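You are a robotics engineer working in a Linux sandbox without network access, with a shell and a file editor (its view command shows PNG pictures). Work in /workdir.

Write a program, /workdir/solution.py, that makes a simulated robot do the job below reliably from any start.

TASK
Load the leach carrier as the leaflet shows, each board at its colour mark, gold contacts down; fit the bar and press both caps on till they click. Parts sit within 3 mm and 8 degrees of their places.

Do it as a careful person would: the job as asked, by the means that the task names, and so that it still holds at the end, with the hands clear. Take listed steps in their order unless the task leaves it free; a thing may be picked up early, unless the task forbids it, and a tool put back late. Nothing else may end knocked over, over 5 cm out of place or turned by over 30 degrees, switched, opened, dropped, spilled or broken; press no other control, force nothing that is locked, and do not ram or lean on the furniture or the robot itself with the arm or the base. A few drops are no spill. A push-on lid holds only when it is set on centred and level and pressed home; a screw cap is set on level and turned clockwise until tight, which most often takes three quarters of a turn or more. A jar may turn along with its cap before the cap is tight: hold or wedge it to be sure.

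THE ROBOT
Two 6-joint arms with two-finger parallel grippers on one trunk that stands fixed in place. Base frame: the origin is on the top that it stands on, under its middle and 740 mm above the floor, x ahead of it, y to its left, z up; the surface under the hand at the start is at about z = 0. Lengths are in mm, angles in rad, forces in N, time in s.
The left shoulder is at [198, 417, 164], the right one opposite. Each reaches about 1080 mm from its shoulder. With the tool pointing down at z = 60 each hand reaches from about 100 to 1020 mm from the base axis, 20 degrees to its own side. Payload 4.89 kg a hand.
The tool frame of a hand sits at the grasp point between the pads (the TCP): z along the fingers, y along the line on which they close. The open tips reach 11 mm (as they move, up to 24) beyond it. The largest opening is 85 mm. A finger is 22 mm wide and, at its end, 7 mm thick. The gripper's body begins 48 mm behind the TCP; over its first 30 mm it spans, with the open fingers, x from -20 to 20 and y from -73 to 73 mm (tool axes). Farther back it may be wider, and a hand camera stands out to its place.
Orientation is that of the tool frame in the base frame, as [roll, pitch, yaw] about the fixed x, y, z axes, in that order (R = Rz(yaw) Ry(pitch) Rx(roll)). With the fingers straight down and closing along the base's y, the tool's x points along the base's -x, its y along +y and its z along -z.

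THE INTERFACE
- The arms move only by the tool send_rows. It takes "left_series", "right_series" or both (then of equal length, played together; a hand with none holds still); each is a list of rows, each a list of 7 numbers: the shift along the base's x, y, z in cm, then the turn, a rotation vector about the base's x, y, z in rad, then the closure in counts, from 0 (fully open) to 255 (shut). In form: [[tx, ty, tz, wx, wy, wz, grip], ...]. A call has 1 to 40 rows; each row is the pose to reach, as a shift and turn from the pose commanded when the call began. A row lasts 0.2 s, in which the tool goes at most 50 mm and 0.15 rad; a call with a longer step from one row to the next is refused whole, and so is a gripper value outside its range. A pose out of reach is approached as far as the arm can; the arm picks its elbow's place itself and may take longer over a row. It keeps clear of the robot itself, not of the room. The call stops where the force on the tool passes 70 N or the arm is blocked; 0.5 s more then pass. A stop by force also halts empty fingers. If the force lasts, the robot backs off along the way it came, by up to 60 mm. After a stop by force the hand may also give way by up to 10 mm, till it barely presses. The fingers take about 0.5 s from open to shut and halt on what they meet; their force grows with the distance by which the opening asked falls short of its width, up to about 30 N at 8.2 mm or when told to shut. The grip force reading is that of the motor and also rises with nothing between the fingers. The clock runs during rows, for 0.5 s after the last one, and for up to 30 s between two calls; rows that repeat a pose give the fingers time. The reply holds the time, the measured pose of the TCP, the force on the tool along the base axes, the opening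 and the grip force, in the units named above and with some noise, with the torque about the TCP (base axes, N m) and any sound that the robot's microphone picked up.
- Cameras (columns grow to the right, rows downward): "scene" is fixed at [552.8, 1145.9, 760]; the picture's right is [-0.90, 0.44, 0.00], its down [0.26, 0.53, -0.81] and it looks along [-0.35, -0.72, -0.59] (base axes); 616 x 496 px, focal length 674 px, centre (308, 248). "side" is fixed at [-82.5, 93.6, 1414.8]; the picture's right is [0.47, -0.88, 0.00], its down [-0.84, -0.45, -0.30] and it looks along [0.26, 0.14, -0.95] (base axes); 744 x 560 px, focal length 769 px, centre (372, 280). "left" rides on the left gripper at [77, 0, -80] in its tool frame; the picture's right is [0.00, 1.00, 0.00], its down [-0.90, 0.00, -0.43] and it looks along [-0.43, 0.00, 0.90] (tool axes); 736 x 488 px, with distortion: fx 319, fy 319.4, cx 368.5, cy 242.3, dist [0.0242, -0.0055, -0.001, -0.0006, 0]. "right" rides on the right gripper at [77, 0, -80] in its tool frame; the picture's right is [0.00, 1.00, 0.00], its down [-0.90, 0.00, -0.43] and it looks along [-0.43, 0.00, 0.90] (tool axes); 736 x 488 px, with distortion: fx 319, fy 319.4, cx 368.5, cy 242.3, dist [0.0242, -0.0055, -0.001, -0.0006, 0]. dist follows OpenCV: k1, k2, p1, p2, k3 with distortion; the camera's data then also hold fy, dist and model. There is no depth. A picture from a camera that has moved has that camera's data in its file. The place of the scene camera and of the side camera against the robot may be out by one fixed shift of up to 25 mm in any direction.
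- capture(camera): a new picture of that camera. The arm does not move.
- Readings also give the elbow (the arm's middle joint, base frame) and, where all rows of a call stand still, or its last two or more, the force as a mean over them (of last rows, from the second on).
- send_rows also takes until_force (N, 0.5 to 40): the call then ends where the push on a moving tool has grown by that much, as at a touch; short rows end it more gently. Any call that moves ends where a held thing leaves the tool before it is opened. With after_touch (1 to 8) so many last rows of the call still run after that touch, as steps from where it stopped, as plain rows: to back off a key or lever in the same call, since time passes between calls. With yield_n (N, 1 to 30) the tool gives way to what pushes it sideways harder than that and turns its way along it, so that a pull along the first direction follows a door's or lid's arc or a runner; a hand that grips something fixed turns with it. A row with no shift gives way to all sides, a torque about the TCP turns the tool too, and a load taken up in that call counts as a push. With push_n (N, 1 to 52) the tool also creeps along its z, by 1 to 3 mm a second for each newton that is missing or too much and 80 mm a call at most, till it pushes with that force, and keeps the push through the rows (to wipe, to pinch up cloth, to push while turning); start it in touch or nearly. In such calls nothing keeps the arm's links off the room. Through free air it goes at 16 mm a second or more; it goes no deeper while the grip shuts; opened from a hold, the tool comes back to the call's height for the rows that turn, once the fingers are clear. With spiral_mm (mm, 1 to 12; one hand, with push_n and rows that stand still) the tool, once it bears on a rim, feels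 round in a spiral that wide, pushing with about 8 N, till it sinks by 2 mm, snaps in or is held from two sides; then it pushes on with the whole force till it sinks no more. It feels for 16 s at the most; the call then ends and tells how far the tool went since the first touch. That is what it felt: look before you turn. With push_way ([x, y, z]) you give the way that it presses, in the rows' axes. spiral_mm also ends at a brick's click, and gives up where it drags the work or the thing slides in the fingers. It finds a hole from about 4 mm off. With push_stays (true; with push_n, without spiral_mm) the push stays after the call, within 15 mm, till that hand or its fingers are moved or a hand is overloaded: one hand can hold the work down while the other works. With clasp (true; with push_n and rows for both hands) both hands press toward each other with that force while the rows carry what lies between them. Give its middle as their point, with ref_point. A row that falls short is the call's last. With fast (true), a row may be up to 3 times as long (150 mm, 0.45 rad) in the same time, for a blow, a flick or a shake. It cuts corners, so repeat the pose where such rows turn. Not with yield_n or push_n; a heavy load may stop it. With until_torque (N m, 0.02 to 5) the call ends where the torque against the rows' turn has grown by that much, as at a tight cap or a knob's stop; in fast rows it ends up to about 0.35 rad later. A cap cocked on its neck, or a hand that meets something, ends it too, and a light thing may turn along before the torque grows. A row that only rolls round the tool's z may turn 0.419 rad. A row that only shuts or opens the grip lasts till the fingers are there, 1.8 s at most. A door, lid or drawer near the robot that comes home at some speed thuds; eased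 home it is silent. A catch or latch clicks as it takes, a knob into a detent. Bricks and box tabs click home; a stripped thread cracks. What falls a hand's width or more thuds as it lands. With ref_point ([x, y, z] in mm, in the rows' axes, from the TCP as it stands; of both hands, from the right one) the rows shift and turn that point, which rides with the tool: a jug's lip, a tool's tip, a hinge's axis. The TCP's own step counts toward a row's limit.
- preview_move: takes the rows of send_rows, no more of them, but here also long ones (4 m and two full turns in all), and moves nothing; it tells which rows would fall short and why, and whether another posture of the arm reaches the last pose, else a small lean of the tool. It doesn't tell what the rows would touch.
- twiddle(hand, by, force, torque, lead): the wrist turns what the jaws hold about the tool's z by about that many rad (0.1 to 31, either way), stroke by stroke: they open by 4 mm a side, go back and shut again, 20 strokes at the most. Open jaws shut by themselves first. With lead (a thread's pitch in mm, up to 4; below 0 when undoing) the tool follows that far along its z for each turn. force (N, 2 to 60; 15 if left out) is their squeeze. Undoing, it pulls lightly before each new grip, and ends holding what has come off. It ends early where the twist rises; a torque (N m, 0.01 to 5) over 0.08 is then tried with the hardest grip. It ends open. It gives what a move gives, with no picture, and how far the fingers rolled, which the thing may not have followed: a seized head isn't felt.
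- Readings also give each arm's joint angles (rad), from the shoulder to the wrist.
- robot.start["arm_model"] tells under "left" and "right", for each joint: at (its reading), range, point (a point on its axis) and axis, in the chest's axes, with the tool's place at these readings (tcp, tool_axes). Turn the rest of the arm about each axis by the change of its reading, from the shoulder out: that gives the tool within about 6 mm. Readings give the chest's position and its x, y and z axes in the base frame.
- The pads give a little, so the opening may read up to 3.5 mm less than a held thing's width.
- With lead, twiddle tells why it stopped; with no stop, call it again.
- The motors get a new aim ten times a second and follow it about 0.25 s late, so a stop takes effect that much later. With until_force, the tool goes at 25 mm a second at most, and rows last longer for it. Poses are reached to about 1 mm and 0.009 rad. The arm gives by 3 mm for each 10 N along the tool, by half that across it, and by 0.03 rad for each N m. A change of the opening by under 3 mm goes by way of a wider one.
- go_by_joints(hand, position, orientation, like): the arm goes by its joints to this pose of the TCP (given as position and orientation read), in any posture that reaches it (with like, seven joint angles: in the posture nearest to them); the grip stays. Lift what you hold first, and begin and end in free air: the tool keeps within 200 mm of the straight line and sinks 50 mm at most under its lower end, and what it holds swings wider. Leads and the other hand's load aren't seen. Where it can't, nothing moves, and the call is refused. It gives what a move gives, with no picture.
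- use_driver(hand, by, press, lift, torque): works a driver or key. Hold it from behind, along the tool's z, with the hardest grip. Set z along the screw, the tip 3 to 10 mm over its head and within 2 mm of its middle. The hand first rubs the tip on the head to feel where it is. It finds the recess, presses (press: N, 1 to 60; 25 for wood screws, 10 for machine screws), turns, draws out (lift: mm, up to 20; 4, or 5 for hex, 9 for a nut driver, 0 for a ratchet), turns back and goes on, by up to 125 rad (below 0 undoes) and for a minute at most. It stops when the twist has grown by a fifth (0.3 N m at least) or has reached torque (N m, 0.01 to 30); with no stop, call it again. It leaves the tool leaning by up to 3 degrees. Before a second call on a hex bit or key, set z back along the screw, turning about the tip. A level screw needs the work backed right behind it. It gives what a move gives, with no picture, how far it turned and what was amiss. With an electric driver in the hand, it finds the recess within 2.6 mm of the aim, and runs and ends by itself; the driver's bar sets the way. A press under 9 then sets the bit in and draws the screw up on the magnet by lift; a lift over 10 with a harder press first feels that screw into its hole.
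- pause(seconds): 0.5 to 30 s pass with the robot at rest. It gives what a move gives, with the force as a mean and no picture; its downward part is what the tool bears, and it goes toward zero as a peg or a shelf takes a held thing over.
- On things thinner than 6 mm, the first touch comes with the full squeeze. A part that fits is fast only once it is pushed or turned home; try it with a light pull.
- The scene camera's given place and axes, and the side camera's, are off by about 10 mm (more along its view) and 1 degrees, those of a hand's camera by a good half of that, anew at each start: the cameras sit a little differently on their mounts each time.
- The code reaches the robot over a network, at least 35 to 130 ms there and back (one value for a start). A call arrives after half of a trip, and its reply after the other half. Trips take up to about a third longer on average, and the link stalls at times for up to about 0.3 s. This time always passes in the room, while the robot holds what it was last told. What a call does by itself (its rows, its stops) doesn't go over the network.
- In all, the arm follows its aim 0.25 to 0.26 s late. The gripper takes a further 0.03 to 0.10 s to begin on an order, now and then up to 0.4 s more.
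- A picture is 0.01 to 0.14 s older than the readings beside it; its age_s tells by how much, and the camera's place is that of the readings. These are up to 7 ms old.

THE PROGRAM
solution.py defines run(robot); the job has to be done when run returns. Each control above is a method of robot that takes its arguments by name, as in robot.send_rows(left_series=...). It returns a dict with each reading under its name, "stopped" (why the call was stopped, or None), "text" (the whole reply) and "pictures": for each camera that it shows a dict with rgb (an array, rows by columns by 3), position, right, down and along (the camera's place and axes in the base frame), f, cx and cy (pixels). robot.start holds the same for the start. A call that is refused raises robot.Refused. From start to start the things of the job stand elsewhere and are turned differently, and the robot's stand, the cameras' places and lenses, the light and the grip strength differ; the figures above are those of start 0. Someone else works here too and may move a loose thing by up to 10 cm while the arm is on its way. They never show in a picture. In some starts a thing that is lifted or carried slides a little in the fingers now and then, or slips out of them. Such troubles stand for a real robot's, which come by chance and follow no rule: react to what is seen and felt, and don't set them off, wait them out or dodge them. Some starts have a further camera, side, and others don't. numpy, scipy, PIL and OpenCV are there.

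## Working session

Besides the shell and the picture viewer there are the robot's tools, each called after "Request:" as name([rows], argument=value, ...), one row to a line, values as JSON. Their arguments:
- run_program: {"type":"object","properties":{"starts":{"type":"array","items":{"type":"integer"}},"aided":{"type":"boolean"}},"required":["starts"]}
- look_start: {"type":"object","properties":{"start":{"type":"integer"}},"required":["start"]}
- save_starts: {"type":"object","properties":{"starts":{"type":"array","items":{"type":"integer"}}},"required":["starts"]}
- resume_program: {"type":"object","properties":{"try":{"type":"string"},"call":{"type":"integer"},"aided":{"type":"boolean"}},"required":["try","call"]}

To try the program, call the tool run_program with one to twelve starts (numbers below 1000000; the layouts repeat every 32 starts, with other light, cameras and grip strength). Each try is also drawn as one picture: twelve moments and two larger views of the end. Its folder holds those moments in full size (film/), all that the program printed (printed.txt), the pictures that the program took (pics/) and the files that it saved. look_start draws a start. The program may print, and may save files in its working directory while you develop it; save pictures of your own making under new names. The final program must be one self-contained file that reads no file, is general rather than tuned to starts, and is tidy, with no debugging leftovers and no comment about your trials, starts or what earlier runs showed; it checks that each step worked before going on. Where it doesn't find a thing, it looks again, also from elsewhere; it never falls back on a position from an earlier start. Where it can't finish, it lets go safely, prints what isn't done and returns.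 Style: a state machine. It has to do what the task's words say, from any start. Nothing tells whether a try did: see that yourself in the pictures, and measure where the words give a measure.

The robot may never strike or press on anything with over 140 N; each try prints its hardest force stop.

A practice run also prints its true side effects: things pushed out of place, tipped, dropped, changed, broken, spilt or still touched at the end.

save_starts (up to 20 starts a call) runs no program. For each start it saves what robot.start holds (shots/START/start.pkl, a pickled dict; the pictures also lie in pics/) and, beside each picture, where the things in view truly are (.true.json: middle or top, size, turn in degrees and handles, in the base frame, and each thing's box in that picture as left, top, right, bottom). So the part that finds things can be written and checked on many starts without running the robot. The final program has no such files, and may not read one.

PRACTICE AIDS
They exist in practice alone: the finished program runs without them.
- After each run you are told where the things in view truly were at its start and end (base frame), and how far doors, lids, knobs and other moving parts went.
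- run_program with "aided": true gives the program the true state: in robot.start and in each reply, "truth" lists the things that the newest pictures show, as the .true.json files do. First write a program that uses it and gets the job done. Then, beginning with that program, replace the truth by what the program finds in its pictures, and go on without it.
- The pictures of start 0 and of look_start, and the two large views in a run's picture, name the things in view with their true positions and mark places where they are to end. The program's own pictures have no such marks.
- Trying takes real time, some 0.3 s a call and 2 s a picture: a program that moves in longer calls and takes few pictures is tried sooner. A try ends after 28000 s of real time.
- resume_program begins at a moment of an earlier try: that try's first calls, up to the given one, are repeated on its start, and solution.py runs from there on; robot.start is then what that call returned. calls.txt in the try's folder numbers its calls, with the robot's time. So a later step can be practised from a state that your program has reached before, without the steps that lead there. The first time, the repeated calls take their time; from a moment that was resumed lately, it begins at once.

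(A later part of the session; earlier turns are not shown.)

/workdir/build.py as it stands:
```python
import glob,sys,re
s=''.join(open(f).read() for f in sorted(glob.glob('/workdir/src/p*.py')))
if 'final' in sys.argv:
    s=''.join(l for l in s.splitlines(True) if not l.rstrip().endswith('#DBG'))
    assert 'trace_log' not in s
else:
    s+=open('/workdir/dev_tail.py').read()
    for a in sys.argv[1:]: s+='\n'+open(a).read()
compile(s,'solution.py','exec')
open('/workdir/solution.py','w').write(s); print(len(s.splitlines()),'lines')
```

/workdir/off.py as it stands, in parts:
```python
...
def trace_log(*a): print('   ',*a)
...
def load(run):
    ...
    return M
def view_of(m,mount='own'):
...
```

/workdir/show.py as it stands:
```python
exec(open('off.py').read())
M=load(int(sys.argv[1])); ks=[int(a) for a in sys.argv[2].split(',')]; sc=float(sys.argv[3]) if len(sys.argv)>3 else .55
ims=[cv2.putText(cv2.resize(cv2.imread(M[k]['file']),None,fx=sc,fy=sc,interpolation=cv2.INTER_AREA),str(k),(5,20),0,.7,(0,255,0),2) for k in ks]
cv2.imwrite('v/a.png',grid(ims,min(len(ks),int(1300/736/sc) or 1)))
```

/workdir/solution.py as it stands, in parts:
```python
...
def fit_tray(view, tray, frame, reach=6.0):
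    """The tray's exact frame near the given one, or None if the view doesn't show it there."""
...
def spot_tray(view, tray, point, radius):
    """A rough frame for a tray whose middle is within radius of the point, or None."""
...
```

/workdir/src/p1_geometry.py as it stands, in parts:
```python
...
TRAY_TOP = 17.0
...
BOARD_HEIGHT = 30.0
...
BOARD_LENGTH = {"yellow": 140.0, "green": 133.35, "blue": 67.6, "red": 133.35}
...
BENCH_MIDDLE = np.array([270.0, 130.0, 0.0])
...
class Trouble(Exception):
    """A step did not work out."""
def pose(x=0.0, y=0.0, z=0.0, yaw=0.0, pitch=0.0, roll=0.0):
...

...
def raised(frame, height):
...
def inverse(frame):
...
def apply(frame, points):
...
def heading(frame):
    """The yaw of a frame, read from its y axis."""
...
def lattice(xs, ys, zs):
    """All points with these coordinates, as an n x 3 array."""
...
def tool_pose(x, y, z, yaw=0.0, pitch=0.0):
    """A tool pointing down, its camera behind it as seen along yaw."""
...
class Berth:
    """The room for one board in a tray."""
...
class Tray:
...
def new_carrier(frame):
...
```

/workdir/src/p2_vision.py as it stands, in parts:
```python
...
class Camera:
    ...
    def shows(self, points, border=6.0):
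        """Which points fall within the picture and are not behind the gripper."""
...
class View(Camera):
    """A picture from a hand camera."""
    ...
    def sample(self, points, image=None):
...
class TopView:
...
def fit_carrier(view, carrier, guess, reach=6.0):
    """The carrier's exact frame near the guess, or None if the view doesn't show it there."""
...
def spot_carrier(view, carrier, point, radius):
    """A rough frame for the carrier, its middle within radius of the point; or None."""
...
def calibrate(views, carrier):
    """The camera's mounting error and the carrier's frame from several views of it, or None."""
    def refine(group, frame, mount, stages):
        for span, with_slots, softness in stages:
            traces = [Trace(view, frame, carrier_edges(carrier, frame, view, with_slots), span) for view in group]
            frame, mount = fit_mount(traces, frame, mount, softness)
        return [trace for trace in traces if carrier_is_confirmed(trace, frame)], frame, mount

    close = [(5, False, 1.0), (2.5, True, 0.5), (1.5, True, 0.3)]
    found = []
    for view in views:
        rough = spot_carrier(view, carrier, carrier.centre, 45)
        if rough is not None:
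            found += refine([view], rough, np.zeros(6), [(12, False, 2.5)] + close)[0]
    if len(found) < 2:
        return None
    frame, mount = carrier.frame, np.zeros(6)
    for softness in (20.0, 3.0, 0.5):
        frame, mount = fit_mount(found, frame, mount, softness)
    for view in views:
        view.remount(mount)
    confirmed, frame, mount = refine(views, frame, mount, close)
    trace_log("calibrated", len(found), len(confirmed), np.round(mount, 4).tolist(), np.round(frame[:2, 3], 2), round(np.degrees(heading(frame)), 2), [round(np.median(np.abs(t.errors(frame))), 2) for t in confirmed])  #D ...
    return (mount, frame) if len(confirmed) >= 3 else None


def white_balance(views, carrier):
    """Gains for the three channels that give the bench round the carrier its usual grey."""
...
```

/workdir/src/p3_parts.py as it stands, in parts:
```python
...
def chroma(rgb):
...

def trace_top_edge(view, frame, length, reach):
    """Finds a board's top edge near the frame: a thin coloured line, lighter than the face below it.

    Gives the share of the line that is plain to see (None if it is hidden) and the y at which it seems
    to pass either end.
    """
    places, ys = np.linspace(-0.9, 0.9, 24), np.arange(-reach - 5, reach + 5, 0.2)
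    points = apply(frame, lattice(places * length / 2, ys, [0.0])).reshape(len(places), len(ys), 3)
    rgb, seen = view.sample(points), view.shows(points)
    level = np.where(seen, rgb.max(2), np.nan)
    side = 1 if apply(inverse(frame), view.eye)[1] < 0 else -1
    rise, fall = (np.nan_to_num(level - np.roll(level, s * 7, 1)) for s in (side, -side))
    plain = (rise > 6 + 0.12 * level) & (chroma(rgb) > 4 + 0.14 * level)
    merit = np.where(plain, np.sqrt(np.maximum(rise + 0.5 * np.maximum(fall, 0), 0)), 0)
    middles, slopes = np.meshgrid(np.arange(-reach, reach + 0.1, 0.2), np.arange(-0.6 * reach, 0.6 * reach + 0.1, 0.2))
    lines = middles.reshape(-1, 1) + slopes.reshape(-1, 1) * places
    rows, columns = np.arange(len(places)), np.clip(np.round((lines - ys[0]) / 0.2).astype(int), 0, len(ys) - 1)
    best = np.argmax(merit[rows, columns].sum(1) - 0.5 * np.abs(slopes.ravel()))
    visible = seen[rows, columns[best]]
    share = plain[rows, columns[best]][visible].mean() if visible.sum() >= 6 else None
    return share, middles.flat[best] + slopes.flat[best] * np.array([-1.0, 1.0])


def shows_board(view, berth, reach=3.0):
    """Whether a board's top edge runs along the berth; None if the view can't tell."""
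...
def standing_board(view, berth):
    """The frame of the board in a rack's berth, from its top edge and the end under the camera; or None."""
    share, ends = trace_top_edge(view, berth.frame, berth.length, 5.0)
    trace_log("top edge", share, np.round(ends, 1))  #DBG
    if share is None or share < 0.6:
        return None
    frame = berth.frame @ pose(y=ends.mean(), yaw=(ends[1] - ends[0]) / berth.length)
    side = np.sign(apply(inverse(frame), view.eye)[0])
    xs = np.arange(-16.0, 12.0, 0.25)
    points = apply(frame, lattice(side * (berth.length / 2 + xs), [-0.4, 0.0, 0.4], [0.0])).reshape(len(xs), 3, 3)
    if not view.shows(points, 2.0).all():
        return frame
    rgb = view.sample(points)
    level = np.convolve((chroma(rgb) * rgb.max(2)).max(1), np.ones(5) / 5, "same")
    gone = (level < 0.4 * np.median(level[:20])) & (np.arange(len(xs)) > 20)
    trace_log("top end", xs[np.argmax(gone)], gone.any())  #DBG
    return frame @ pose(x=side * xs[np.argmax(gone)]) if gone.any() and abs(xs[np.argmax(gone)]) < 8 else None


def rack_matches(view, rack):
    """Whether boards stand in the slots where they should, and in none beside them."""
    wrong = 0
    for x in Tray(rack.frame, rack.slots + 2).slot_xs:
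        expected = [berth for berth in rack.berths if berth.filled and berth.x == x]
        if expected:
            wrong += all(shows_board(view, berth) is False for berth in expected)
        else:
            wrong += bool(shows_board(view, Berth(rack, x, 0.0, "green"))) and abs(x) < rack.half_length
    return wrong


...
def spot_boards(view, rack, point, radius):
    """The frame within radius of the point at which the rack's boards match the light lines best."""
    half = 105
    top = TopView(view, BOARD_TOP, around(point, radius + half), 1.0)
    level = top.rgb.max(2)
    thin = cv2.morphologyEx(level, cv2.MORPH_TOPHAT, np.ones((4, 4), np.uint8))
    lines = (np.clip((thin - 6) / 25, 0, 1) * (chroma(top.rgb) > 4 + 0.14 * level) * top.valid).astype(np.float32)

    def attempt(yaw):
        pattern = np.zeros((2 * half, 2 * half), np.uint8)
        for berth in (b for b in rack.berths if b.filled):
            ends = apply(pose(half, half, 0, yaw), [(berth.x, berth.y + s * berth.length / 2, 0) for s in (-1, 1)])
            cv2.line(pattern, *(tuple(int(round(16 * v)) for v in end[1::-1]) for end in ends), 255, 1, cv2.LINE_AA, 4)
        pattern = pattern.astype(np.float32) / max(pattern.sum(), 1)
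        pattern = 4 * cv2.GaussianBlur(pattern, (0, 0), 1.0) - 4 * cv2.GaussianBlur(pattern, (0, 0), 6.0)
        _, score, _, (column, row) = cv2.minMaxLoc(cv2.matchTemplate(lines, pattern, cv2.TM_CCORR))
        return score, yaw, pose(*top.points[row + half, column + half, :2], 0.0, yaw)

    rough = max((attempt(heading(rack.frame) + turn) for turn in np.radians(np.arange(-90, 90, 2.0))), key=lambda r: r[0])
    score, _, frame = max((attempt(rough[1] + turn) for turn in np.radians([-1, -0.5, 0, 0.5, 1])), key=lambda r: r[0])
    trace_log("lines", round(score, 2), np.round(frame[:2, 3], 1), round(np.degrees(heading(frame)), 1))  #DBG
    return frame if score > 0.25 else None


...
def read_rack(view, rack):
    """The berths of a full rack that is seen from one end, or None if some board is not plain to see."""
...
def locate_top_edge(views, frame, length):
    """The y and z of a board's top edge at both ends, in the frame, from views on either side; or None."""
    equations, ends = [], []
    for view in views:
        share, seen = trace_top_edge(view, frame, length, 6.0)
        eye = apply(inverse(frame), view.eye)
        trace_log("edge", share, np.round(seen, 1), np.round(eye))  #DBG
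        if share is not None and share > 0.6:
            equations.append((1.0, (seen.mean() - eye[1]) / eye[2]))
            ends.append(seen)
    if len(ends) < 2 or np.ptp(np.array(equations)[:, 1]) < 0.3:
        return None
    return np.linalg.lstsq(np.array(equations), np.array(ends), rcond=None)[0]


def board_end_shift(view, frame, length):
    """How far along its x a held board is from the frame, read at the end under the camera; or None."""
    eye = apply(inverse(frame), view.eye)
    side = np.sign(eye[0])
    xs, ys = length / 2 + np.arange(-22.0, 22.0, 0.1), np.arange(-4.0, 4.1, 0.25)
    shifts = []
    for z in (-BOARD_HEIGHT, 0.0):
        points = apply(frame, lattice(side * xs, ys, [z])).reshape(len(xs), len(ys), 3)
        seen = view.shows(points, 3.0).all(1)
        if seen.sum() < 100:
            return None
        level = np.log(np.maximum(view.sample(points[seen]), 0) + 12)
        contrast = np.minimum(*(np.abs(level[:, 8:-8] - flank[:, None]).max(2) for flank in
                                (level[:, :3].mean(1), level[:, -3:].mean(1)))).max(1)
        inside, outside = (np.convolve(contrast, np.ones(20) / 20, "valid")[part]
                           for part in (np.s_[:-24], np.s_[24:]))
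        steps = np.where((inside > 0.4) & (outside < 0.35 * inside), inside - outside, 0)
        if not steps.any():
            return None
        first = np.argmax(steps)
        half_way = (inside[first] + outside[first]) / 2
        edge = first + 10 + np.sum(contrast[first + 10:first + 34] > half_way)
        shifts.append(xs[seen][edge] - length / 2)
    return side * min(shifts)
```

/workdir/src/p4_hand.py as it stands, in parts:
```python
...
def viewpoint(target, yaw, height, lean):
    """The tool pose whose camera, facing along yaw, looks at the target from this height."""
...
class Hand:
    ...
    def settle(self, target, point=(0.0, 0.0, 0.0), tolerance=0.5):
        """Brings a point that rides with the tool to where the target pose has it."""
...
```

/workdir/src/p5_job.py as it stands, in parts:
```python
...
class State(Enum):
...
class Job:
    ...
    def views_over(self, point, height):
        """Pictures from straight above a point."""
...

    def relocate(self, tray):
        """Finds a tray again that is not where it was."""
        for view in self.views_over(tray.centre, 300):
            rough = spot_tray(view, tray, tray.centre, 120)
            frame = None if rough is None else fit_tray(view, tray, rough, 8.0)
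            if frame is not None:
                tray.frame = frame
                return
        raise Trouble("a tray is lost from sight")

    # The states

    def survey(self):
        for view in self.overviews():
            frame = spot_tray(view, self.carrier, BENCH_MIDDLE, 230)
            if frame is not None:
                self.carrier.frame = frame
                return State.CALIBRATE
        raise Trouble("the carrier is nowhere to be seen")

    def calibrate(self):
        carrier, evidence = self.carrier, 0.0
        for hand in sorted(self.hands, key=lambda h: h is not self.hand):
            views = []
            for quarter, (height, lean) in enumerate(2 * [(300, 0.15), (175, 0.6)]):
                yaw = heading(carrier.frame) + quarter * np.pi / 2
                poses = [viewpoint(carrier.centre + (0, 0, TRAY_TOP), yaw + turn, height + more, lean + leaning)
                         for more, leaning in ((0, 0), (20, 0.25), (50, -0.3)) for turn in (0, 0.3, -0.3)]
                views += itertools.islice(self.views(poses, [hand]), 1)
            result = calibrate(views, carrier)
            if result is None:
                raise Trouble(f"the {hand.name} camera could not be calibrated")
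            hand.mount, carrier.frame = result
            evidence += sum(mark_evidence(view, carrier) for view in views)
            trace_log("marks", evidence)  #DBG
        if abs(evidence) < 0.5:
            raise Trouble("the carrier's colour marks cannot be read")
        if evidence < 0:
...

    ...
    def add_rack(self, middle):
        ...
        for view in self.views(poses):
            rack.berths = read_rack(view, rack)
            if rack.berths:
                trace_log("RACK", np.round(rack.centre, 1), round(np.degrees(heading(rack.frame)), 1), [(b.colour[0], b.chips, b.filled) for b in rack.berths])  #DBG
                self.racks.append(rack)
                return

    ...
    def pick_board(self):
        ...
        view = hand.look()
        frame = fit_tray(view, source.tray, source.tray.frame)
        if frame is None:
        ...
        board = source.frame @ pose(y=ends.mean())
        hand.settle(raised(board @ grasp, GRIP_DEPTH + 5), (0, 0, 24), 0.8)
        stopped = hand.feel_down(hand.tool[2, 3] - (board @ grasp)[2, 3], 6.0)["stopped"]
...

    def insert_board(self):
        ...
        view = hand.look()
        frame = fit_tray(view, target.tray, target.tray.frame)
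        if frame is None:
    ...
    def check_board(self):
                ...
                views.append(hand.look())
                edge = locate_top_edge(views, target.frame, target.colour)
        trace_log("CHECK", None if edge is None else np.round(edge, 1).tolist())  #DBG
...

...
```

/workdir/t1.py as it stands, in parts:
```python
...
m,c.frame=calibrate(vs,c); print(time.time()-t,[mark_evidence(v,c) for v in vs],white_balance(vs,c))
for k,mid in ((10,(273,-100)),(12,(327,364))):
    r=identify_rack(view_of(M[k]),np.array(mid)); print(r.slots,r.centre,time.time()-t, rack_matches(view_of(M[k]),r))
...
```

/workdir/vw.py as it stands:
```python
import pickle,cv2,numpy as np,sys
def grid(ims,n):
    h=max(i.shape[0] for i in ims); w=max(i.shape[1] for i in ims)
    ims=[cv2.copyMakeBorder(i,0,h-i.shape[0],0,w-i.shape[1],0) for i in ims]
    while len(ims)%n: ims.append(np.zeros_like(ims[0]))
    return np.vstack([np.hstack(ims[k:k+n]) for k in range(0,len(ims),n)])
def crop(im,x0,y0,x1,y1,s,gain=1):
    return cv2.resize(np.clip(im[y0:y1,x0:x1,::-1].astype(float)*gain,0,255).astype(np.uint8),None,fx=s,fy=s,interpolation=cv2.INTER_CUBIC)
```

```bash
cd /workdir && python3 - <<'E'
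p='/workdir/src/p2_vision.py'; s=open(p).read()
s=s.replace("[(12, False, 2.5)] + close","[(15, False, 2.5)] + close").replace("    if len(found) < 2:\n        return None","    if not found:\n        return None")
s=s.replace("refine(views, frame, mount, close)","refine(views, frame, mount, [(8, False, 1.0)] + close)")
open(p,'w').write(s)
p='/workdir/src/p3_parts.py'; s=open(p).read()
s=s.replace("pattern = pattern.astype(np.float32) / max(pattern.sum(), 1)","pattern = (pattern / max(pattern.sum(), 1)).astype(np.float32)")
open(p,'w').write(s)
E
python3 t1.py
```

```text
    spot 1.41 [329.  137.6] -88.5
    spot 1.31 [323.1 140.6] -90.0
    spot 1.4 [326.1 131.6] -90.0
    spot 1.2 [337.9 140.9] -88.5
    calibrated 2 4 [-0.012, 0.0023, 0.0003, -1.4395, 4.7548, -8.0829] [327.1  133.59] -89.17 [0.2, 0.11, 0.19, 0.1]
2.0023159980773926 [0.0, 3.2454545454545456, 0.0, 0.0] [1.255 1.312 1.352]
    lines 1.59 [ 277. -110.] 79.5
    rack slots [-44.0, -22.0, 0.0, 22.0, 44.0] [0.12, -1, 0.89, 1.0, 1.0, 1.0, 0.88, -1, 0.42]
5 [ 277. -110.    0.] 3.6785409450531006 0
    face {'y': 0.0, 'g': 0.0, 'b': 14.3, 'r': 0.0} 0.63
    face {'y': 0.7, 'g': 0.0, 'b': 0.0, 'r': 29.8} 0.75
    face {'y': 32.1, 'g': 0.0, 'b': 0.0, 'r': 0.0} 0.74
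    face {'y': 0.0, 'g': 11.4, 'b': 0.0, 'r': 0.0} 0.82
    face {'y': 0.0, 'g': 0.0, 'b': 19.0, 'r': 0.0} 0.68
[('blue', -1), ('blue', -1), ('red', -1), ('yellow', -1), ('green', -1), ('blue', -1), ('blue', -1)]
    face {'y': 0.0, 'g': 0.0, 'b': 14.3, 'r': 0.0} 0.63
    face {'y': 0.7, 'g': 0.0, 'b': 0.0, 'r': 29.8} 0.75
    face {'y': 32.1, 'g': 0.0, 'b': 0.0, 'r': 0.0} 0.74
    face {'y': 0.0, 'g': 11.4, 'b': 0.0, 'r': 0.0} 0.82
    face {'y': 0.0, 'g': 0.0, 'b': 19.0, 'r': 0.0} 0.68
    lines 1.62 [332. 357.] -89.0
    rack slots [-66.0, -44.0, 0.0, 22.0, 44.0, 66.0] [-1, 0.94, 1.0, 0.38, 1.0, 1.0, 1.0, 0.67, 0.12]
7 [332. 357.   0.] 5.349074363708496 0
    face {'y': 0.0, 'g': 0.0, 'b': 0.0, 'r': 11.5} 0.07
    face {'y': 0.0, 'g': 6.5, 'b': 0.0, 'r': 0.0} 0.17
    face {'y': 0.0, 'g': 0.0, 'b': 6.8, 'r': 0.0} 0.14
    face {'y': 0.0, 'g': 0.0, 'b': 0.0, 'r': 21.5} 0.17
    face {'y': 57.2, 'g': 0.0, 'b': 0.0, 'r': 0.0} 0.95
    face {'y': 0.0, 'g': 14.2, 'b': 0.0, 'r': 0.0} 0.32
    face {'y': 0.0, 'g': 0.0, 'b': 0.0, 'r': 0.0} 0.0
[]
    top edge 1.0 [0.2 0.2]
    top end -1.5 True
(279, -110) [ 278.438 -110.47 ] 0
    top edge 1.0 [-0.4 -0.8]
    top end -1.5 True
(283.2, -88.3) [282.593 -88.056] 0
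    top edge 0.375 [-0.2  0.2]
(252, -60) False 0
    top edge 0.16666666666666666 [ 0.2 -0.6]
(323, -73.3) False 0
    top edge 0.6666666666666666 [-0.4 -1.2]
    top end -1.25 True
(275, -131.7) [ 274.364 -131.08 ] 0
```

```bash
cd /workdir && cat > /tmp/a.py <<'E'
exec(open('off.py').read())
M=load(11); c=new_carrier(pose(327.6,133.1,0,np.radians(-89.3)))
gl=white_balance([view_of(m) for m in M[1:5]],c); gr=white_balance([view_of(m) for m in M[5:9]],c); print(gl,gr)
m=M[9]['mount']; mr=np.array([-0.012, 0.0023, 0.0003, -1.4395, 4.7548, -8.0829])
S9=pickle.load(open('runs/009_start1/shots.pkl','rb'))
def prof(v,f,L):
    P=apply(f,lattice(np.linspace(-.4,.4,30)*L,np.arange(-4,4.1,.5),[0])).reshape(30,-1,3); P=P[v.shows(P).all(1)]
    print(np.median(v.sample(P),0).T.round().astype(int), apply(inverse(f),v.eye).round())
M[12]['gains']=gl
v=view_of(M[12]); prof(v,pose(331,401,38,np.radians(1)),133); prof(v,pose(332,357,38,np.radians(1)),133)
for k,src in ((2,(252,-60)),(4,(275,-131.7))):
    s=S9[7*k]; v=View(s['pic'],10,mr,gr); prof(v,pose(*src,38,np.radians(-11)),67 if k==2 else 133)
E
python3 /tmp/a.py
```

```text
[1.017 1.076 1.117] [1.259 1.308 1.356]
[[ 26  32  36  36  27  26  47  81 116 103  48  25  31  31  31  32  34]
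 [ 28  37  47  48  49  52  68 101 130 115  52  27  30  31  30  31  34]
 [ 27  33  39  39  32  29  41  67  96  84  36  18  30  31  31  32  34]] [-26. -35. 155.]
[[ 58  58  52  32  17  15  44  91 120  95  49  28  25  16  14  17  26]
 [ 56  56  49  29  14  14  46  98 130  99  43  16  12   9   9  12  23]
 [ 58  58  51  30  14   9  33  74  99  72  25   6   7   7   9  12  23]] [-27.   9. 155.]
[[ 20  13  15  42  66 106 113  73   9  11  15  15  28  41  44  50  55]
 [ 18  11  12  42  67 112 122  78  10  11  14  14  26  39  44  48  53]
 [ 20  12  15  47  77 137 149  99  19  14  15  14  27  42  45  50  55]] [-76.  -0. 161.]
[[ 51  44  24  18  18  14  30  44 122 169 132  43  13  15  27  49  58]
 [ 51  44  22  15  14  10  26  39 130 181 143  48  13  14  26  47  56]
 [ 53  46  23  18  15   9  23  31 100 141 106  25   4  12  27  48  57]] [-78.  -1. 161.]
```

```bash
cd /workdir && python3 - <<'E'
p='/workdir/src/p3_parts.py'; s=open(p).read()
s=s.replace('''def trace_top_edge(view, frame, length, reach):
    """Finds a board's top edge near the frame: a thin coloured line, lighter than the face below it.
''','''def trace_top_edge(view, frame, length, reach, in_rack=True):
    """Finds a board's top edge near the frame: a tinted line, lighter than the face below it and,
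    in a rack, lighter or more tinted than what lies behind it.
''')
s=s.replace('''    plain = (rise > 6 + 0.12 * level) & (chroma(rgb) > 4 + 0.14 * level)
''','''    plain = (rise > 6 + 0.12 * level) & (chroma(rgb) > 3 + 0.1 * level)
    if in_rack:
        plain &= (fall > 0.25 * level) | (chroma(rgb) - np.roll(chroma(rgb), -side * 8, 1) > 9)
''')
s=s.replace("trace_top_edge(view, frame, length, 6.0)","trace_top_edge(view, frame, length, 6.0, in_rack=False)")
s=s.replace("(chroma(top.rgb) > 4 + 0.14 * level)","(chroma(top.rgb) > 3 + 0.08 * level)")
s=s.replace('''    """Whether boards stand in the slots where they should, and in none beside them."""
    wrong = 0
    for x in Tray(rack.frame, rack.slots + 2).slot_xs:
        expected = [berth for berth in rack.berths if berth.filled and berth.x == x]
        if expected:
            wrong += all(shows_board(view, berth) is False for berth in expected)
        else:
            wrong += bool(shows_board(view, Berth(rack, x, 0.0, "green"))) and abs(x) < rack.half_length
    return wrong
''','''    """Whether boards stand in the slots where they should, and in none beside them."""
    for x in Tray(rack.frame, rack.slots + 2).slot_xs:
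        expected = [berth for berth in rack.berths if berth.filled and berth.x == x]
        shares = [trace_top_edge(view, b.frame, b.length, 3.0)[0] for b in expected or [Berth(rack, x, 0.0, "green")]]
        shares = [share for share in shares if share is not None]
        if shares and (max(shares) < 0.25 if expected else max(shares) > 0.8):
            trace_log("mismatch", x, shares)  #DBG
            return False
    return True
''')
s=s.replace("gone = (level < 0.4 * np.median","gone = (level < 0.3 * np.median")
open(p,'w').write(s)

p='/workdir/src/p5_job.py'; s=open(p).read()
a=s.index("    def relocate"); b=s.index("    # The states")
s=s[:a]+'''    def relocate(self, tray):
        """Finds a tray again that is not where it was."""
        for view in self.views_over(tray.centre, 290 if tray.is_carrier else 230):
            if tray.is_carrier:
                rough = spot_carrier(view, tray, tray.centre, 120)
                frame = None if rough is None else fit_carrier(view, tray, rough, 8.0)
            else:
                frame = spot_boards(view, tray, tray.centre, 120)
            if frame is not None:
                tray.frame = frame
                return
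        raise Trouble("a tray is lost from sight")

'''+s[b:]
s=s.replace("spot_tray(view, self.carrier, BENCH_MIDDLE, 230)","spot_carrier(view, self.carrier, BENCH_MIDDLE, 230)")
s=s.replace('''            for quarter, (height, lean) in enumerate(2 * [(300, 0.15), (175, 0.6)]):
                yaw = heading(carrier.frame) + quarter * np.pi / 2
                poses = [viewpoint(carrier.centre + (0, 0, TRAY_TOP), yaw + turn, height + more, lean + leaning)
''','''            for quarter, (aside, height, lean) in enumerate(2 * [(100, 300, 0.15), (0, 175, 0.6)]):
                yaw = heading(carrier.frame) + quarter * np.pi / 2
                poses = [viewpoint(apply(carrier.frame @ pose(yaw=quarter * np.pi / 2), (0, share * aside, TRAY_TOP)),
                                   yaw + turn, height + more, lean + leaning)
                         for share in (1, 0)
''')
s=s.replace('''            hand.mount, carrier.frame = result
''','''            hand.mount, carrier.frame = result
            hand.gains = white_balance(views, carrier)
''')
s=s.replace('''            rack.berths = read_rack(view, rack)
            if rack.berths:
''','''            berths = read_rack(view, rack)
            if berths:
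                rack.berths = berths
''')
a=s.index("        frame = fit_tray(view, source.tray"); b=s.index("        hand.settle(raised(board")
s=s[:a]+'''        board = standing_board(view, source)
        if board is None or not rack_matches(view, source.tray):
            self.relocate(source.tray)
            return State.CHOOSE_BOARD
'''+s[b:]
s=s.replace("fit_tray(view, target.tray","fit_carrier(view, target.tray").replace("locate_top_edge(views, target.frame, target.colour)","locate_top_edge(views, target.frame, target.length)")
open(p,'w').write(s)
E
sed -i 's/^for k,mid in/gl=np.float32([1.017,1.076,1.117]); gr=np.float32([1.259,1.308,1.356])\nfor q in M[9:]: q["gains"]=gl\nfor k,mid in/; s/_finger_gap.\],m)/_finger_gap'"'"'],m,gr)/' t1.py; python3 t1.py | grep -v face; python3 build.py
```

```text
    spot 1.41 [329.  137.6] -88.5
    spot 1.31 [323.1 140.6] -90.0
    spot 1.4 [326.1 131.6] -90.0
    spot 1.2 [337.9 140.9] -88.5
    calibrated 2 4 [-0.012, 0.0023, 0.0003, -1.4395, 4.7548, -8.0829] [327.1  133.59] -89.17 [0.2, 0.11, 0.19, 0.1]
1.7279706001281738 [0.0, 3.2454545454545456, 0.0, 0.0] [1.255 1.312 1.352]
    lines 2.02 [ 277. -110.] 79.5
    rack slots [-44.0, -22.0, 0.0, 22.0, 44.0] [-1, -1, 0.89, 1.0, 1.0, 1.0, 0.96, -1, -1]
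5 [ 277. -110.    0.] 3.009594678878784 True
[('blue', -1), ('blue', -1), ('red', -1), ('yellow', -1), ('green', -1), ('blue', -1), ('blue', -1)]
    lines 1.94 [332. 357.] -88.5
    rack slots [-66.0, -44.0, -22.0, 0.0, 22.0, 44.0] [-1, 0.94, 1.0, 1.0, 1.0, 1.0, 1.0, -1, -1]
6 [331.712 367.996   0.   ] 4.608090877532959 True
[('red', 1), ('green', 1), ('blue', 1), ('blue', 1), ('red', 1), ('yellow', -1), ('green', 1)]
    top edge 1.0 [0.2 0.2]
    top end -1.25 True
(279, -110) [ 278.193 -110.424] True
    top edge 1.0 [-0.4 -0.8]
    top end -1.25 True
(283.2, -88.3) [282.347 -88.01 ] True
    top edge 1.0 [0.4 0.4]
    top end -1.25 True
(252, -60) [250.876 -60.816] True
    top edge 0.9583333333333334 [0.8 0. ]
    top end -1.5 True
(323, -73.3) [321.716 -73.963] True
    top edge 0.6666666666666666 [-0.4 -1.2]
    top end -1.0 True
(275, -131.7) [ 274.119 -131.033] True
1270 lines
```

```bash
cd /workdir && sed -i 's/share is None or share < 0.6/share is None or share < 0.45/' src/p3_parts.py && python3 build.py
```

```text
1270 lines
```

Request:
run_program(starts=[1], aided=true)

```text
start 1: the program ran to its end; ended at 644 s after 632 calls; force stops 0; side effects: none; picture: runs/012_start1/film.png
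truly, at the start (base frame, mm): leach carrier middle [328.0, 133.0, 29.0], turned -89.0 degrees; green desktop board middle [331.0, 401.0, 23.0], turned 1.0 degrees; green desktop board middle [333.0, 313.0, 23.0], turned 1.0 degrees; green desktop board middle [283.0, -88.0, 23.0], turned -11.0 degrees; yellow divider middle [332.0, 335.0, 23.0], turned 1.0 degrees; blue laptop board middle [295.0, 378.0, 23.0], turned 1.0 degrees; blue laptop board middle [367.0, 380.0, 23.0], turned 1.0 degrees; blue laptop board middle [252.0, -60.0, 23.0], turned -11.0 degrees; blue laptop board middle [323.0, -73.0, 23.0], turned -11.0 degrees; blue laptop board middle [236.0, -147.0, 23.0], turned -11.0 degrees; blue laptop board middle [306.0, -160.0, 23.0], turned -11.0 degrees; yellow divider middle [279.0, -110.0, 23.0], turned -11.0 degrees; red desktop board middle [330.0, 423.0, 23.0], turned 1.0 degrees; red desktop board middle [332.0, 357.0, 23.0], turned 1.0 degrees; red desktop board middle [275.0, -132.0, 23.0], turned -11.0 degrees; grey clamp bar middle [460.0, 123.0, 24.0], turned -84.0 degrees
truly, at the end (base frame, mm): leach carrier middle [328.0, 133.0, 29.0], turned -89.0 degrees; green desktop board middle [327.0, 214.0, 23.0], turned 1.0 degrees; green desktop board middle [330.0, 193.0, 27.0], turned 1.0 degrees; green desktop board middle [327.0, 233.0, 23.0], turned 1.0 degrees; yellow divider middle [328.0, 93.0, 23.0], turned -179.0 degrees; blue laptop board middle [367.0, 135.0, 28.0], turned 2.0 degrees; blue laptop board middle [366.0, 155.0, 28.0], turned 2.0 degrees; blue laptop board middle [369.0, 114.0, 28.0], turned 0.0 degrees; blue laptop board middle [294.0, 153.0, 27.0], turned 1.0 degrees; blue laptop board middle [294.0, 113.0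, 27.0], turned 0.0 degrees; blue laptop board middle [292.0, 133.0, 23.0], turned 1.0 degrees; yellow divider middle [326.0, 174.0, 23.0], turned 1.0 degrees; red desktop board middle [332.0, 74.0, 28.0], turned 1.0 degrees; red desktop board middle [329.0, 53.0, 23.0], turned 1.0 degrees; red desktop board middle [318.0, 33.0, 28.0], turned 1.0 degrees; grey clamp bar middle [460.0, 123.0, 24.0], turned -84.0 degrees
calls 632 pics 71 real 540
```

```bash
cd /workdir && grep -E "PLAN|top e|end shift|INSERT |CHECK |fit |calibrated|mismatch|lines" runs/012_start1/log.txt | cut -c1-150 | head -90
```

```text
   29.7 calibrated 4 4 [-0.0006, -0.0043, 0.0015, 1.5014, -1.8095, -2.5616] [327.64 133.15] -89.22 [0.24, 0.16, 0.18, 0.09]
   52.2 calibrated 2 4 [-0.0134, -0.0002, 0.005, -0.8879, 4.5397, -8.1483] [327.08 133.64] -89.49 [0.2, 0.1, 0.22, 0.12]
   67.7 lines 2.0 [ 275.7 -109.7] 79.5
   79.2 lines 1.89 [332.3 357. ] -88.5
   85.8 PLAN left yellow [333. 335.] -> 40.0 0.0 cost 0.3 grasp [-0. -0. 12.] 0.0
   91.5 top edge 0.6521739130434783 [ 0.  -0.8]
   91.5 top end 0.75 True
  105.3 fit [327.76 133.09] -89.24 [('rail', 93, 1.0), ('end', 49, 1.0), ('slot', 302, 0.95)]
  105.3 end shift None
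  110.7 INSERT 0.0 height -0.1 [  0.47   0.01 -30.1 ]
  115.9 CHECK [[-0.1, 0.3], [-0.7, -0.7]]
  115.9 PLAN left yellow [ 276. -110.] -> -40.0 0.0 cost 0.1 grasp [ 0.  0. 12.] -0.0
  124.5 top edge 1.0 [-0.6 -0.2]
  124.5 top end -1.75 True
  133.0 fit [327.67 133.07] -89.23 [('rail', 77, 1.0), ('end', 49, 1.0), ('slot', 282, 0.94)]
  133.0 end shift -1.9999999999997158
  139.4 INSERT 0.0 height -0.1 [  0.15  -0.63 -30.1 ]
  144.6 CHECK [[-0.4, -0.2], [-0.0, -0.4]]
  144.6 PLAN left green [331. 401.] -> -80.0 0.0 cost 0.1 grasp [ 0.  0. 12.] -0.0
  148.8 top edge 0.6818181818181818 [0.8 0.4]
  148.8 top end 1.0 True
  158.9 fit [327.68 133.3 ] -89.21 [('rail', 77, 1.0), ('end', 19, 0.59), ('slot', 238, 0.88)]
  158.9 end shift -3.499999999999737
  163.5 INSERT 0.0 height 6.3 [  0.08  -0.27 -23.71]
  167.7 INSERT 1.3 height 8.0 [  2.18  -0.51 -22.02]
  175.2 INSERT -1.3 height 5.8 [ -0.54  -0.5  -24.21]
  182.3 INSERT 2.6 height 7.5 [  2.48   0.09 -22.52]
  186.8 INSERT -2.6 height 5.2 [ -2.54   0.23 -24.79]
  192.0 CHECK [[2.4, 1.8], [-4.0, -3.5]]
  192.0 PLAN left green [333. 313.] -> -60.0 0.0 cost 0.0 grasp [ 0.  0. 12.] -0.0
  194.7 top edge 1.0 [1.  0.6]
  194.7 top end 2.0 True
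  203.7 fit [327.71 133.07] -89.22 [('rail', 88, 1.0), ('end', 40, 1.0), ('slot', 241, 0.87)]
  203.7 end shift None
  209.1 INSERT 0.0 height 7.1 [ -0.67   0.61 -22.9 ]
  212.6 INSERT 1.3 height 6.4 [  1.11  -0.1  -23.61]
  220.1 INSERT -1.3 height 6.3 [  0.11  -0.19 -23.71]
  227.4 INSERT 2.6 height 6.3 [  2.85  -0.33 -23.71]
  232.9 INSERT -2.6 height 6.7 [ -2.71  -0.35 -23.31]
  238.2 CHECK [[1.7, 1.0], [2.2, -3.6]]
  238.2 PLAN left green [280. -88.] -> -100.0 0.0 cost 0.7 grasp [30. -0. 12.] -0.0
  242.4 top edge 1.0 [-0.6 -0.6]
  242.4 top end -2.0 True
  253.3 fit [327.48 133.57] -89.24 [('rail', 73, 0.99), ('end', 24, 0.92), ('slot', 173, 0.82)]
  253.3 end shift None
  260.2 INSERT 0.0 height 4.4 [ -0.8    0.5  -25.66]
  266.6 INSERT 1.3 height 0.9 [  1.     0.1  -29.16]
  271.8 CHECK [[1.9, 1.5], [-4.6, -3.7]]
  271.8 PLAN left blue [368. 380.] -> -20.0 35.9 cost 0.1 grasp [ 0.  0. 12.] -0.0
  275.9 top edge 1.0 [1.2 1.2]
  275.9 top end 1.5 True
  286.9 fit [327.81 132.9 ] -89.24 [('rail', 110, 1.0), ('end', 53, 1.0), ('slot', 225, 0.85)]
  286.9 end shift -0.5999999999996959
  296.1 INSERT 0.0 height 7.8 [ -0.38   0.3  -22.21]
  298.8 INSERT 1.3 height 6.8 [  1.56  -0.12 -23.21]
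  303.9 INSERT -1.3 height 9.1 [ -1.82  -0.13 -20.9 ]
  307.4 INSERT 2.6 height 6.9 [  2.62  -0.35 -23.1 ]
  310.7 INSERT -2.6 height 9.4 [ -3.43   0.74 -20.61]
  315.9 CHECK [[1.3, 0.6], [8.2, 0.0]]
  315.9 PLAN left blue [296. 378.] -> 0.0 35.9 cost 1.3 grasp [-5.  0. 12.] 0.2
  319.4 top edge 1.0 [0.6 0.6]
  319.4 top end 2.5 True
  331.6 fit [327.73 132.83] -89.25 [('rail', 109, 1.0), ('end', 56, 1.0), ('slot', 229, 0.9)]
  331.6 end shift None
  336.0 INSERT 0.0 height 8.7 [  0.3    0.24 -21.32]
  343.4 INSERT 1.3 height 6.4 [  0.99  -0.51 -23.62]
  347.6 INSERT -1.3 height 8.3 [ -1.8    0.17 -21.72]
  354.8 INSERT 2.6 height 7.3 [  2.2    0.51 -22.72]
  360.1 INSERT -2.6 height 8.1 [ -2.69   0.55 -21.92]
  365.3 CHECK [[1.4, 0.5], [8.6, 0.2]]
  365.3 PLAN left blue [319. -73.] -> -20.0 -35.9 cost 0.1 grasp [ 0.  0. 12.] -0.0
  369.1 top edge 1.0 [-1.2 -2. ]
  369.1 top end -3.0 True
  377.5 fit [327.72 133.22] -89.19 [('rail', 66, 0.96), ('end', 34, 1.0), ('slot', 145, 0.8)]
  377.5 end shift -0.6999999999996973
  382.1 INSERT 0.0 height 7.1 [  0.91   0.37 -22.9 ]
  389.2 INSERT 1.3 height 8.9 [  1.55   0.72 -21.1 ]
  391.7 INSERT -1.3 height 7.4 [ -1.66  -0.39 -22.6 ]
  394.8 INSERT 2.6 height 9.0 [  3.02   0.95 -21.  ]
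  398.3 INSERT -2.6 height 7.2 [ -2.8   -0.26 -22.8 ]
  403.5 CHECK [[0.8, 1.6], [7.2, -0.5]]
  403.5 PLAN left blue [248. -60.] -> 20.0 35.9 cost 0.1 grasp [ 0.  0. 12.] -0.0
  407.4 top edge 1.0 [-2.4 -2.4]
  407.4 top end 1.25 True
  416.7 fit [327.44 133.02] -89.25 [('rail', 38, 0.97), ('end', 53, 1.0), ('slot', 217, 0.87)]
  416.7 end shift None
  425.7 INSERT 0.0 height 8.9 [  0.28   0.64 -21.1 ]
  429.7 INSERT 1.3 height 9.1 [  1.54   0.15 -20.89]
  433.9 INSERT -1.3 height 9.0 [ -1.44   0.17 -21.  ]
  436.0 INSERT 2.6 height 9.1 [  3.1    0.19 -20.89]
```

```bash
cd /workdir && grep -E "PIC|edge " runs/012_start1/log.txt | cut -c1-100 | sed -n 15,48p; cat > /tmp/a.py <<'E'
exec(open('off.py').read())
M=load(12)
g=lambda k:np.array(Image.open(M[k]['file']).convert('RGB'))
ins=[m['k'] for m in M if 'insert_board' in m['by']]; print(ins)
cv2.imwrite('v/a.png',grid([crop(g(k),330,40,410,300,2.2,1.2) for k in ins[:8]],8))
E
python3 /tmp/a.py
```

```text
   85.8 == PICK_BOARD
   91.5 #58 PIC 14 left ['pick_board', 'run']
   91.5 top edge 0.6521739130434783 [ 0.  -0.8]
  105.3 #67 PIC 15 left ['insert_board', 'run']
  114.2 #76 PIC 16 left ['check_board', 'run']
  114.2 edge 1.0 [0.2 0.6] [-81.  67. 142.]
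  115.9 #79 PIC 17 left ['check_board', 'run']
  115.9 edge 1.0 [0.2 0.6] [-81.  67. 142.]
  115.9 edge 1.0 [-0.4  0. ] [-79. -64. 145.]
  115.9 == PICK_BOARD
  124.5 #87 PIC 18 left ['pick_board', 'run']
  124.5 top edge 1.0 [-0.6 -0.2]
  133.0 #94 PIC 19 left ['insert_board', 'run']
  142.9 #104 PIC 20 left ['check_board', 'run']
  142.9 edge 1.0 [-0.4  0. ] [ 81.  63. 145.]
  144.6 #107 PIC 21 left ['check_board', 'run']
  144.6 edge 1.0 [-0.4  0. ] [ 81.  63. 145.]
  144.6 edge 1.0 [-0.4 -0.4] [ 82. -69. 145.]
  144.6 == PICK_BOARD
  148.8 #114 PIC 22 left ['pick_board', 'run']
  148.8 top edge 0.6818181818181818 [0.8 0.4]
  158.9 #123 PIC 23 left ['insert_board', 'run']
  190.3 #154 PIC 24 left ['check_board', 'run']
  190.3 edge 0.7619047619047619 [4.  3.2] [ 81.  64. 146.]
  192.0 #157 PIC 25 left ['check_board', 'run']
  192.0 edge 0.7619047619047619 [4.  3.2] [ 81.  64. 146.]
  192.0 edge 1.0 [0.6 0.2] [ 77. -67. 150.]
  192.0 == PICK_BOARD
  194.7 #163 PIC 26 left ['pick_board', 'run']
  194.7 top edge 1.0 [1.  0.6]
  203.7 #171 PIC 27 left ['insert_board', 'run']
  236.5 #203 PIC 28 left ['check_board', 'run']
  236.5 edge 0.75 [0.8 2.4] [ 76.  62. 154.]
  238.2 #206 PIC 29 left ['check_board', 'run']
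[15, 19, 23, 27, 31, 35, 39, 43, 47, 51, 55, 59, 63, 67]
```

View /workdir/v/a.png

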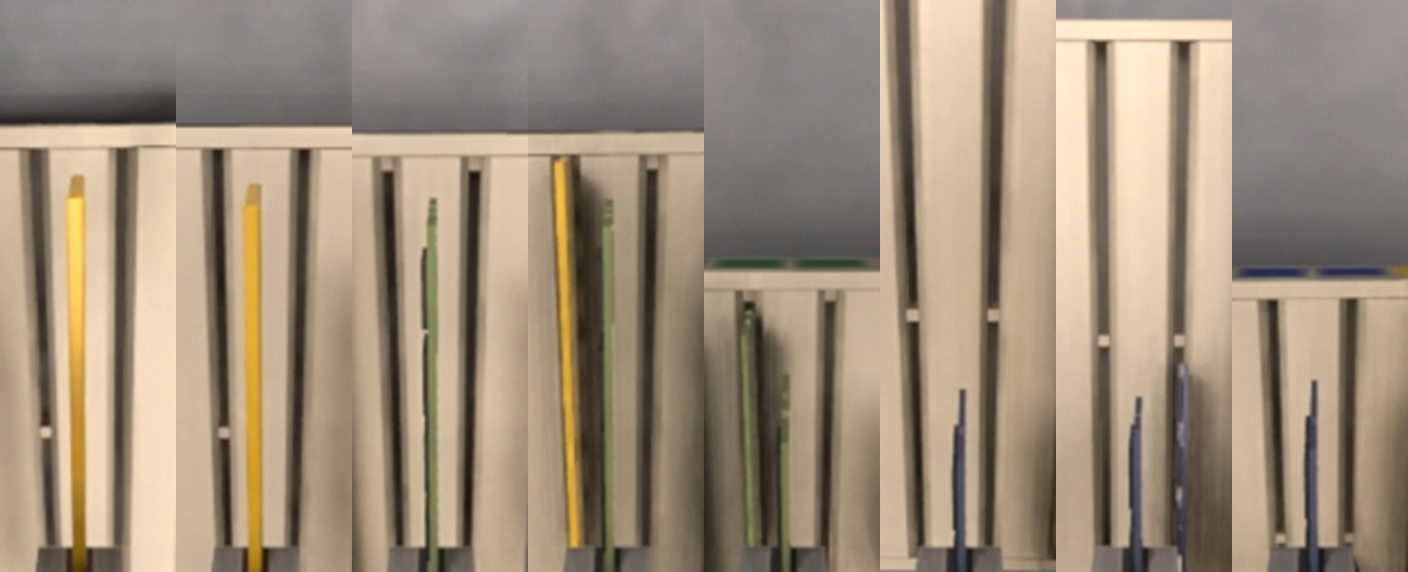

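```bash
cd /workdir && python3 - <<'E'
p='/workdir/src/p3_parts.py'; s=open(p).read()
a=s.index("def board_end_shift")
s=s[:a]+'''def held_board_shift(view, frame, length):
    """How far a held board's lower edge is from the frame in x and y, read at the end under the camera
    against a plain ground; or None."""
    eye = apply(inverse(frame), view.eye)
    side = np.sign(eye[0])
    z = -BOARD_HEIGHT if abs(eye[0]) > length / 2 else 0.0
    xs, ys = length / 2 + np.arange(-24.0, 24.0, 0.1), np.arange(-5.0, 5.05, 0.1)
    points = apply(frame, lattice(side * xs, ys, [z])).reshape(len(xs), len(ys), 3)
    seen = view.shows(points, 3.0).all(1)
    if seen.sum() < 100:
        return None
    xs, level = xs[seen], np.log(np.maximum(view.sample(points[seen])[..., 2], 0) + 12)
    darkness = np.minimum(level[:, :-44], level[:, 44:]) - level[:, 22:-22]
    profile = np.convolve(darkness.max(1), np.ones(5) / 5, "same")
    ends = [k for k in range(25, len(xs) - 40) if profile[k] > 0.2 and profile[k + 1:k + 40].max() <= 0.2
            and np.median(profile[k - 25:k]) > 0.3]
    if not ends:
        return None
    last = ends[0]
    while profile[last] < 0.45 * np.median(profile[ends[0] - 20:ends[0] - 5]):
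        last -= 1
    across = np.maximum(darkness[last - 20:last - 3].mean(0) - 0.15, 0)
    return np.array([side * (xs[last] - length / 2), np.sum(across * ys[22:-22]) / max(across.sum(), 1e-6)])
'''
open(p,'w').write(s)
E
cat > /tmp/a.py <<'E'
exec(open('off.py').read())
M=load(12)
g=lambda k:np.array(Image.open(M[k]['file']).convert('RGB'))
L=open('runs/012_start1/log.txt').read()
plans=re.findall(r'PLAN \w+ (\w+) .*grasp \[(.*)\] (\S+)',L)
ins=[m for m in M if 'insert_board' in m['by']]
for m,(col,gp,tl) in zip(ins,plans):
    v=view_of(m); gp=np.array(gp.split(),float)
    tr=min([t for t in m['truth'] if col in t['name']],key=lambda t:-t['centre'][2])
    tx=v.tool[:3,0]; 
    off=abs(gp[0]) if float(tl)==0 else 0
    f=v.tool@inverse(tool_pose(-off,0,-12,0,0)@pose(z=-24))
    print(m['k'],col,gp,tl,held_board_shift(v,f,BOARD_LENGTH[col]),apply(inverse(f),tr['centre']).round(1),tr['tilt'])
cv2.imwrite('v/a.png',grid([crop(g(k),x,60,x+130,420,1.8,1.2) for k,x in ((24,430),(25,170),(28,430),(29,170),(36,430),(37,170))],6))
E
python3 /tmp/a.py
```

```text
15 yellow [-0. -0. 12.] 0.0 [ 0.1   -0.338] [ -0.3  -0.1 -15.4] 0
19 yellow [ 0.  0. 12.] -0.0 [ 1.4   -0.284] [  1.3   0.6 -16.3] 0
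23 green [ 0.  0. 12.] -0.0 [0.3   0.248] [  0.3   0.  -13.2] 0
27 green [ 0.  0. 12.] -0.0 None [  0.    0.1 -17.3] 0
31 green [30. -0. 12.] -0.0 None [  1.4   0.4 -14.7] 0
35 blue [ 0.  0. 12.] -0.0 [1.3   0.304] [  1.3   0.1 -14.9] 0
39 blue [-5.  0. 12.] 0.2 [2.8 0.3] [  1.2   0.4 -14.6] 0
43 blue [ 0.  0. 12.] -0.0 [-0.4    0.292] [ -0.2   0.4 -15.1] 0
47 blue [ 0.  0. 12.] -0.0 [3.7   0.253] [  3.3   0.4 -15.4] 0
51 blue [ 0.  0. 12.] -0.0 [0.9   0.267] [  1.1   0.2 -15.6] 0
55 blue [ 0.  0. 12.] -0.0 [-0.     0.273] [ -0.7   0.2 -13.8] 1
59 red [ 0.  0. 12.] -0.0 [0.9   0.296] [  0.7   0.  -15.5] 0
63 red [ 0.  0. 12.] -0.0 [0.2   0.269] [  0.5   0.4 -16.9] 0
67 red [30. -0. 12.] -0.0 [5.5   0.283] [  5.6   0.3 -15.4] 0
```

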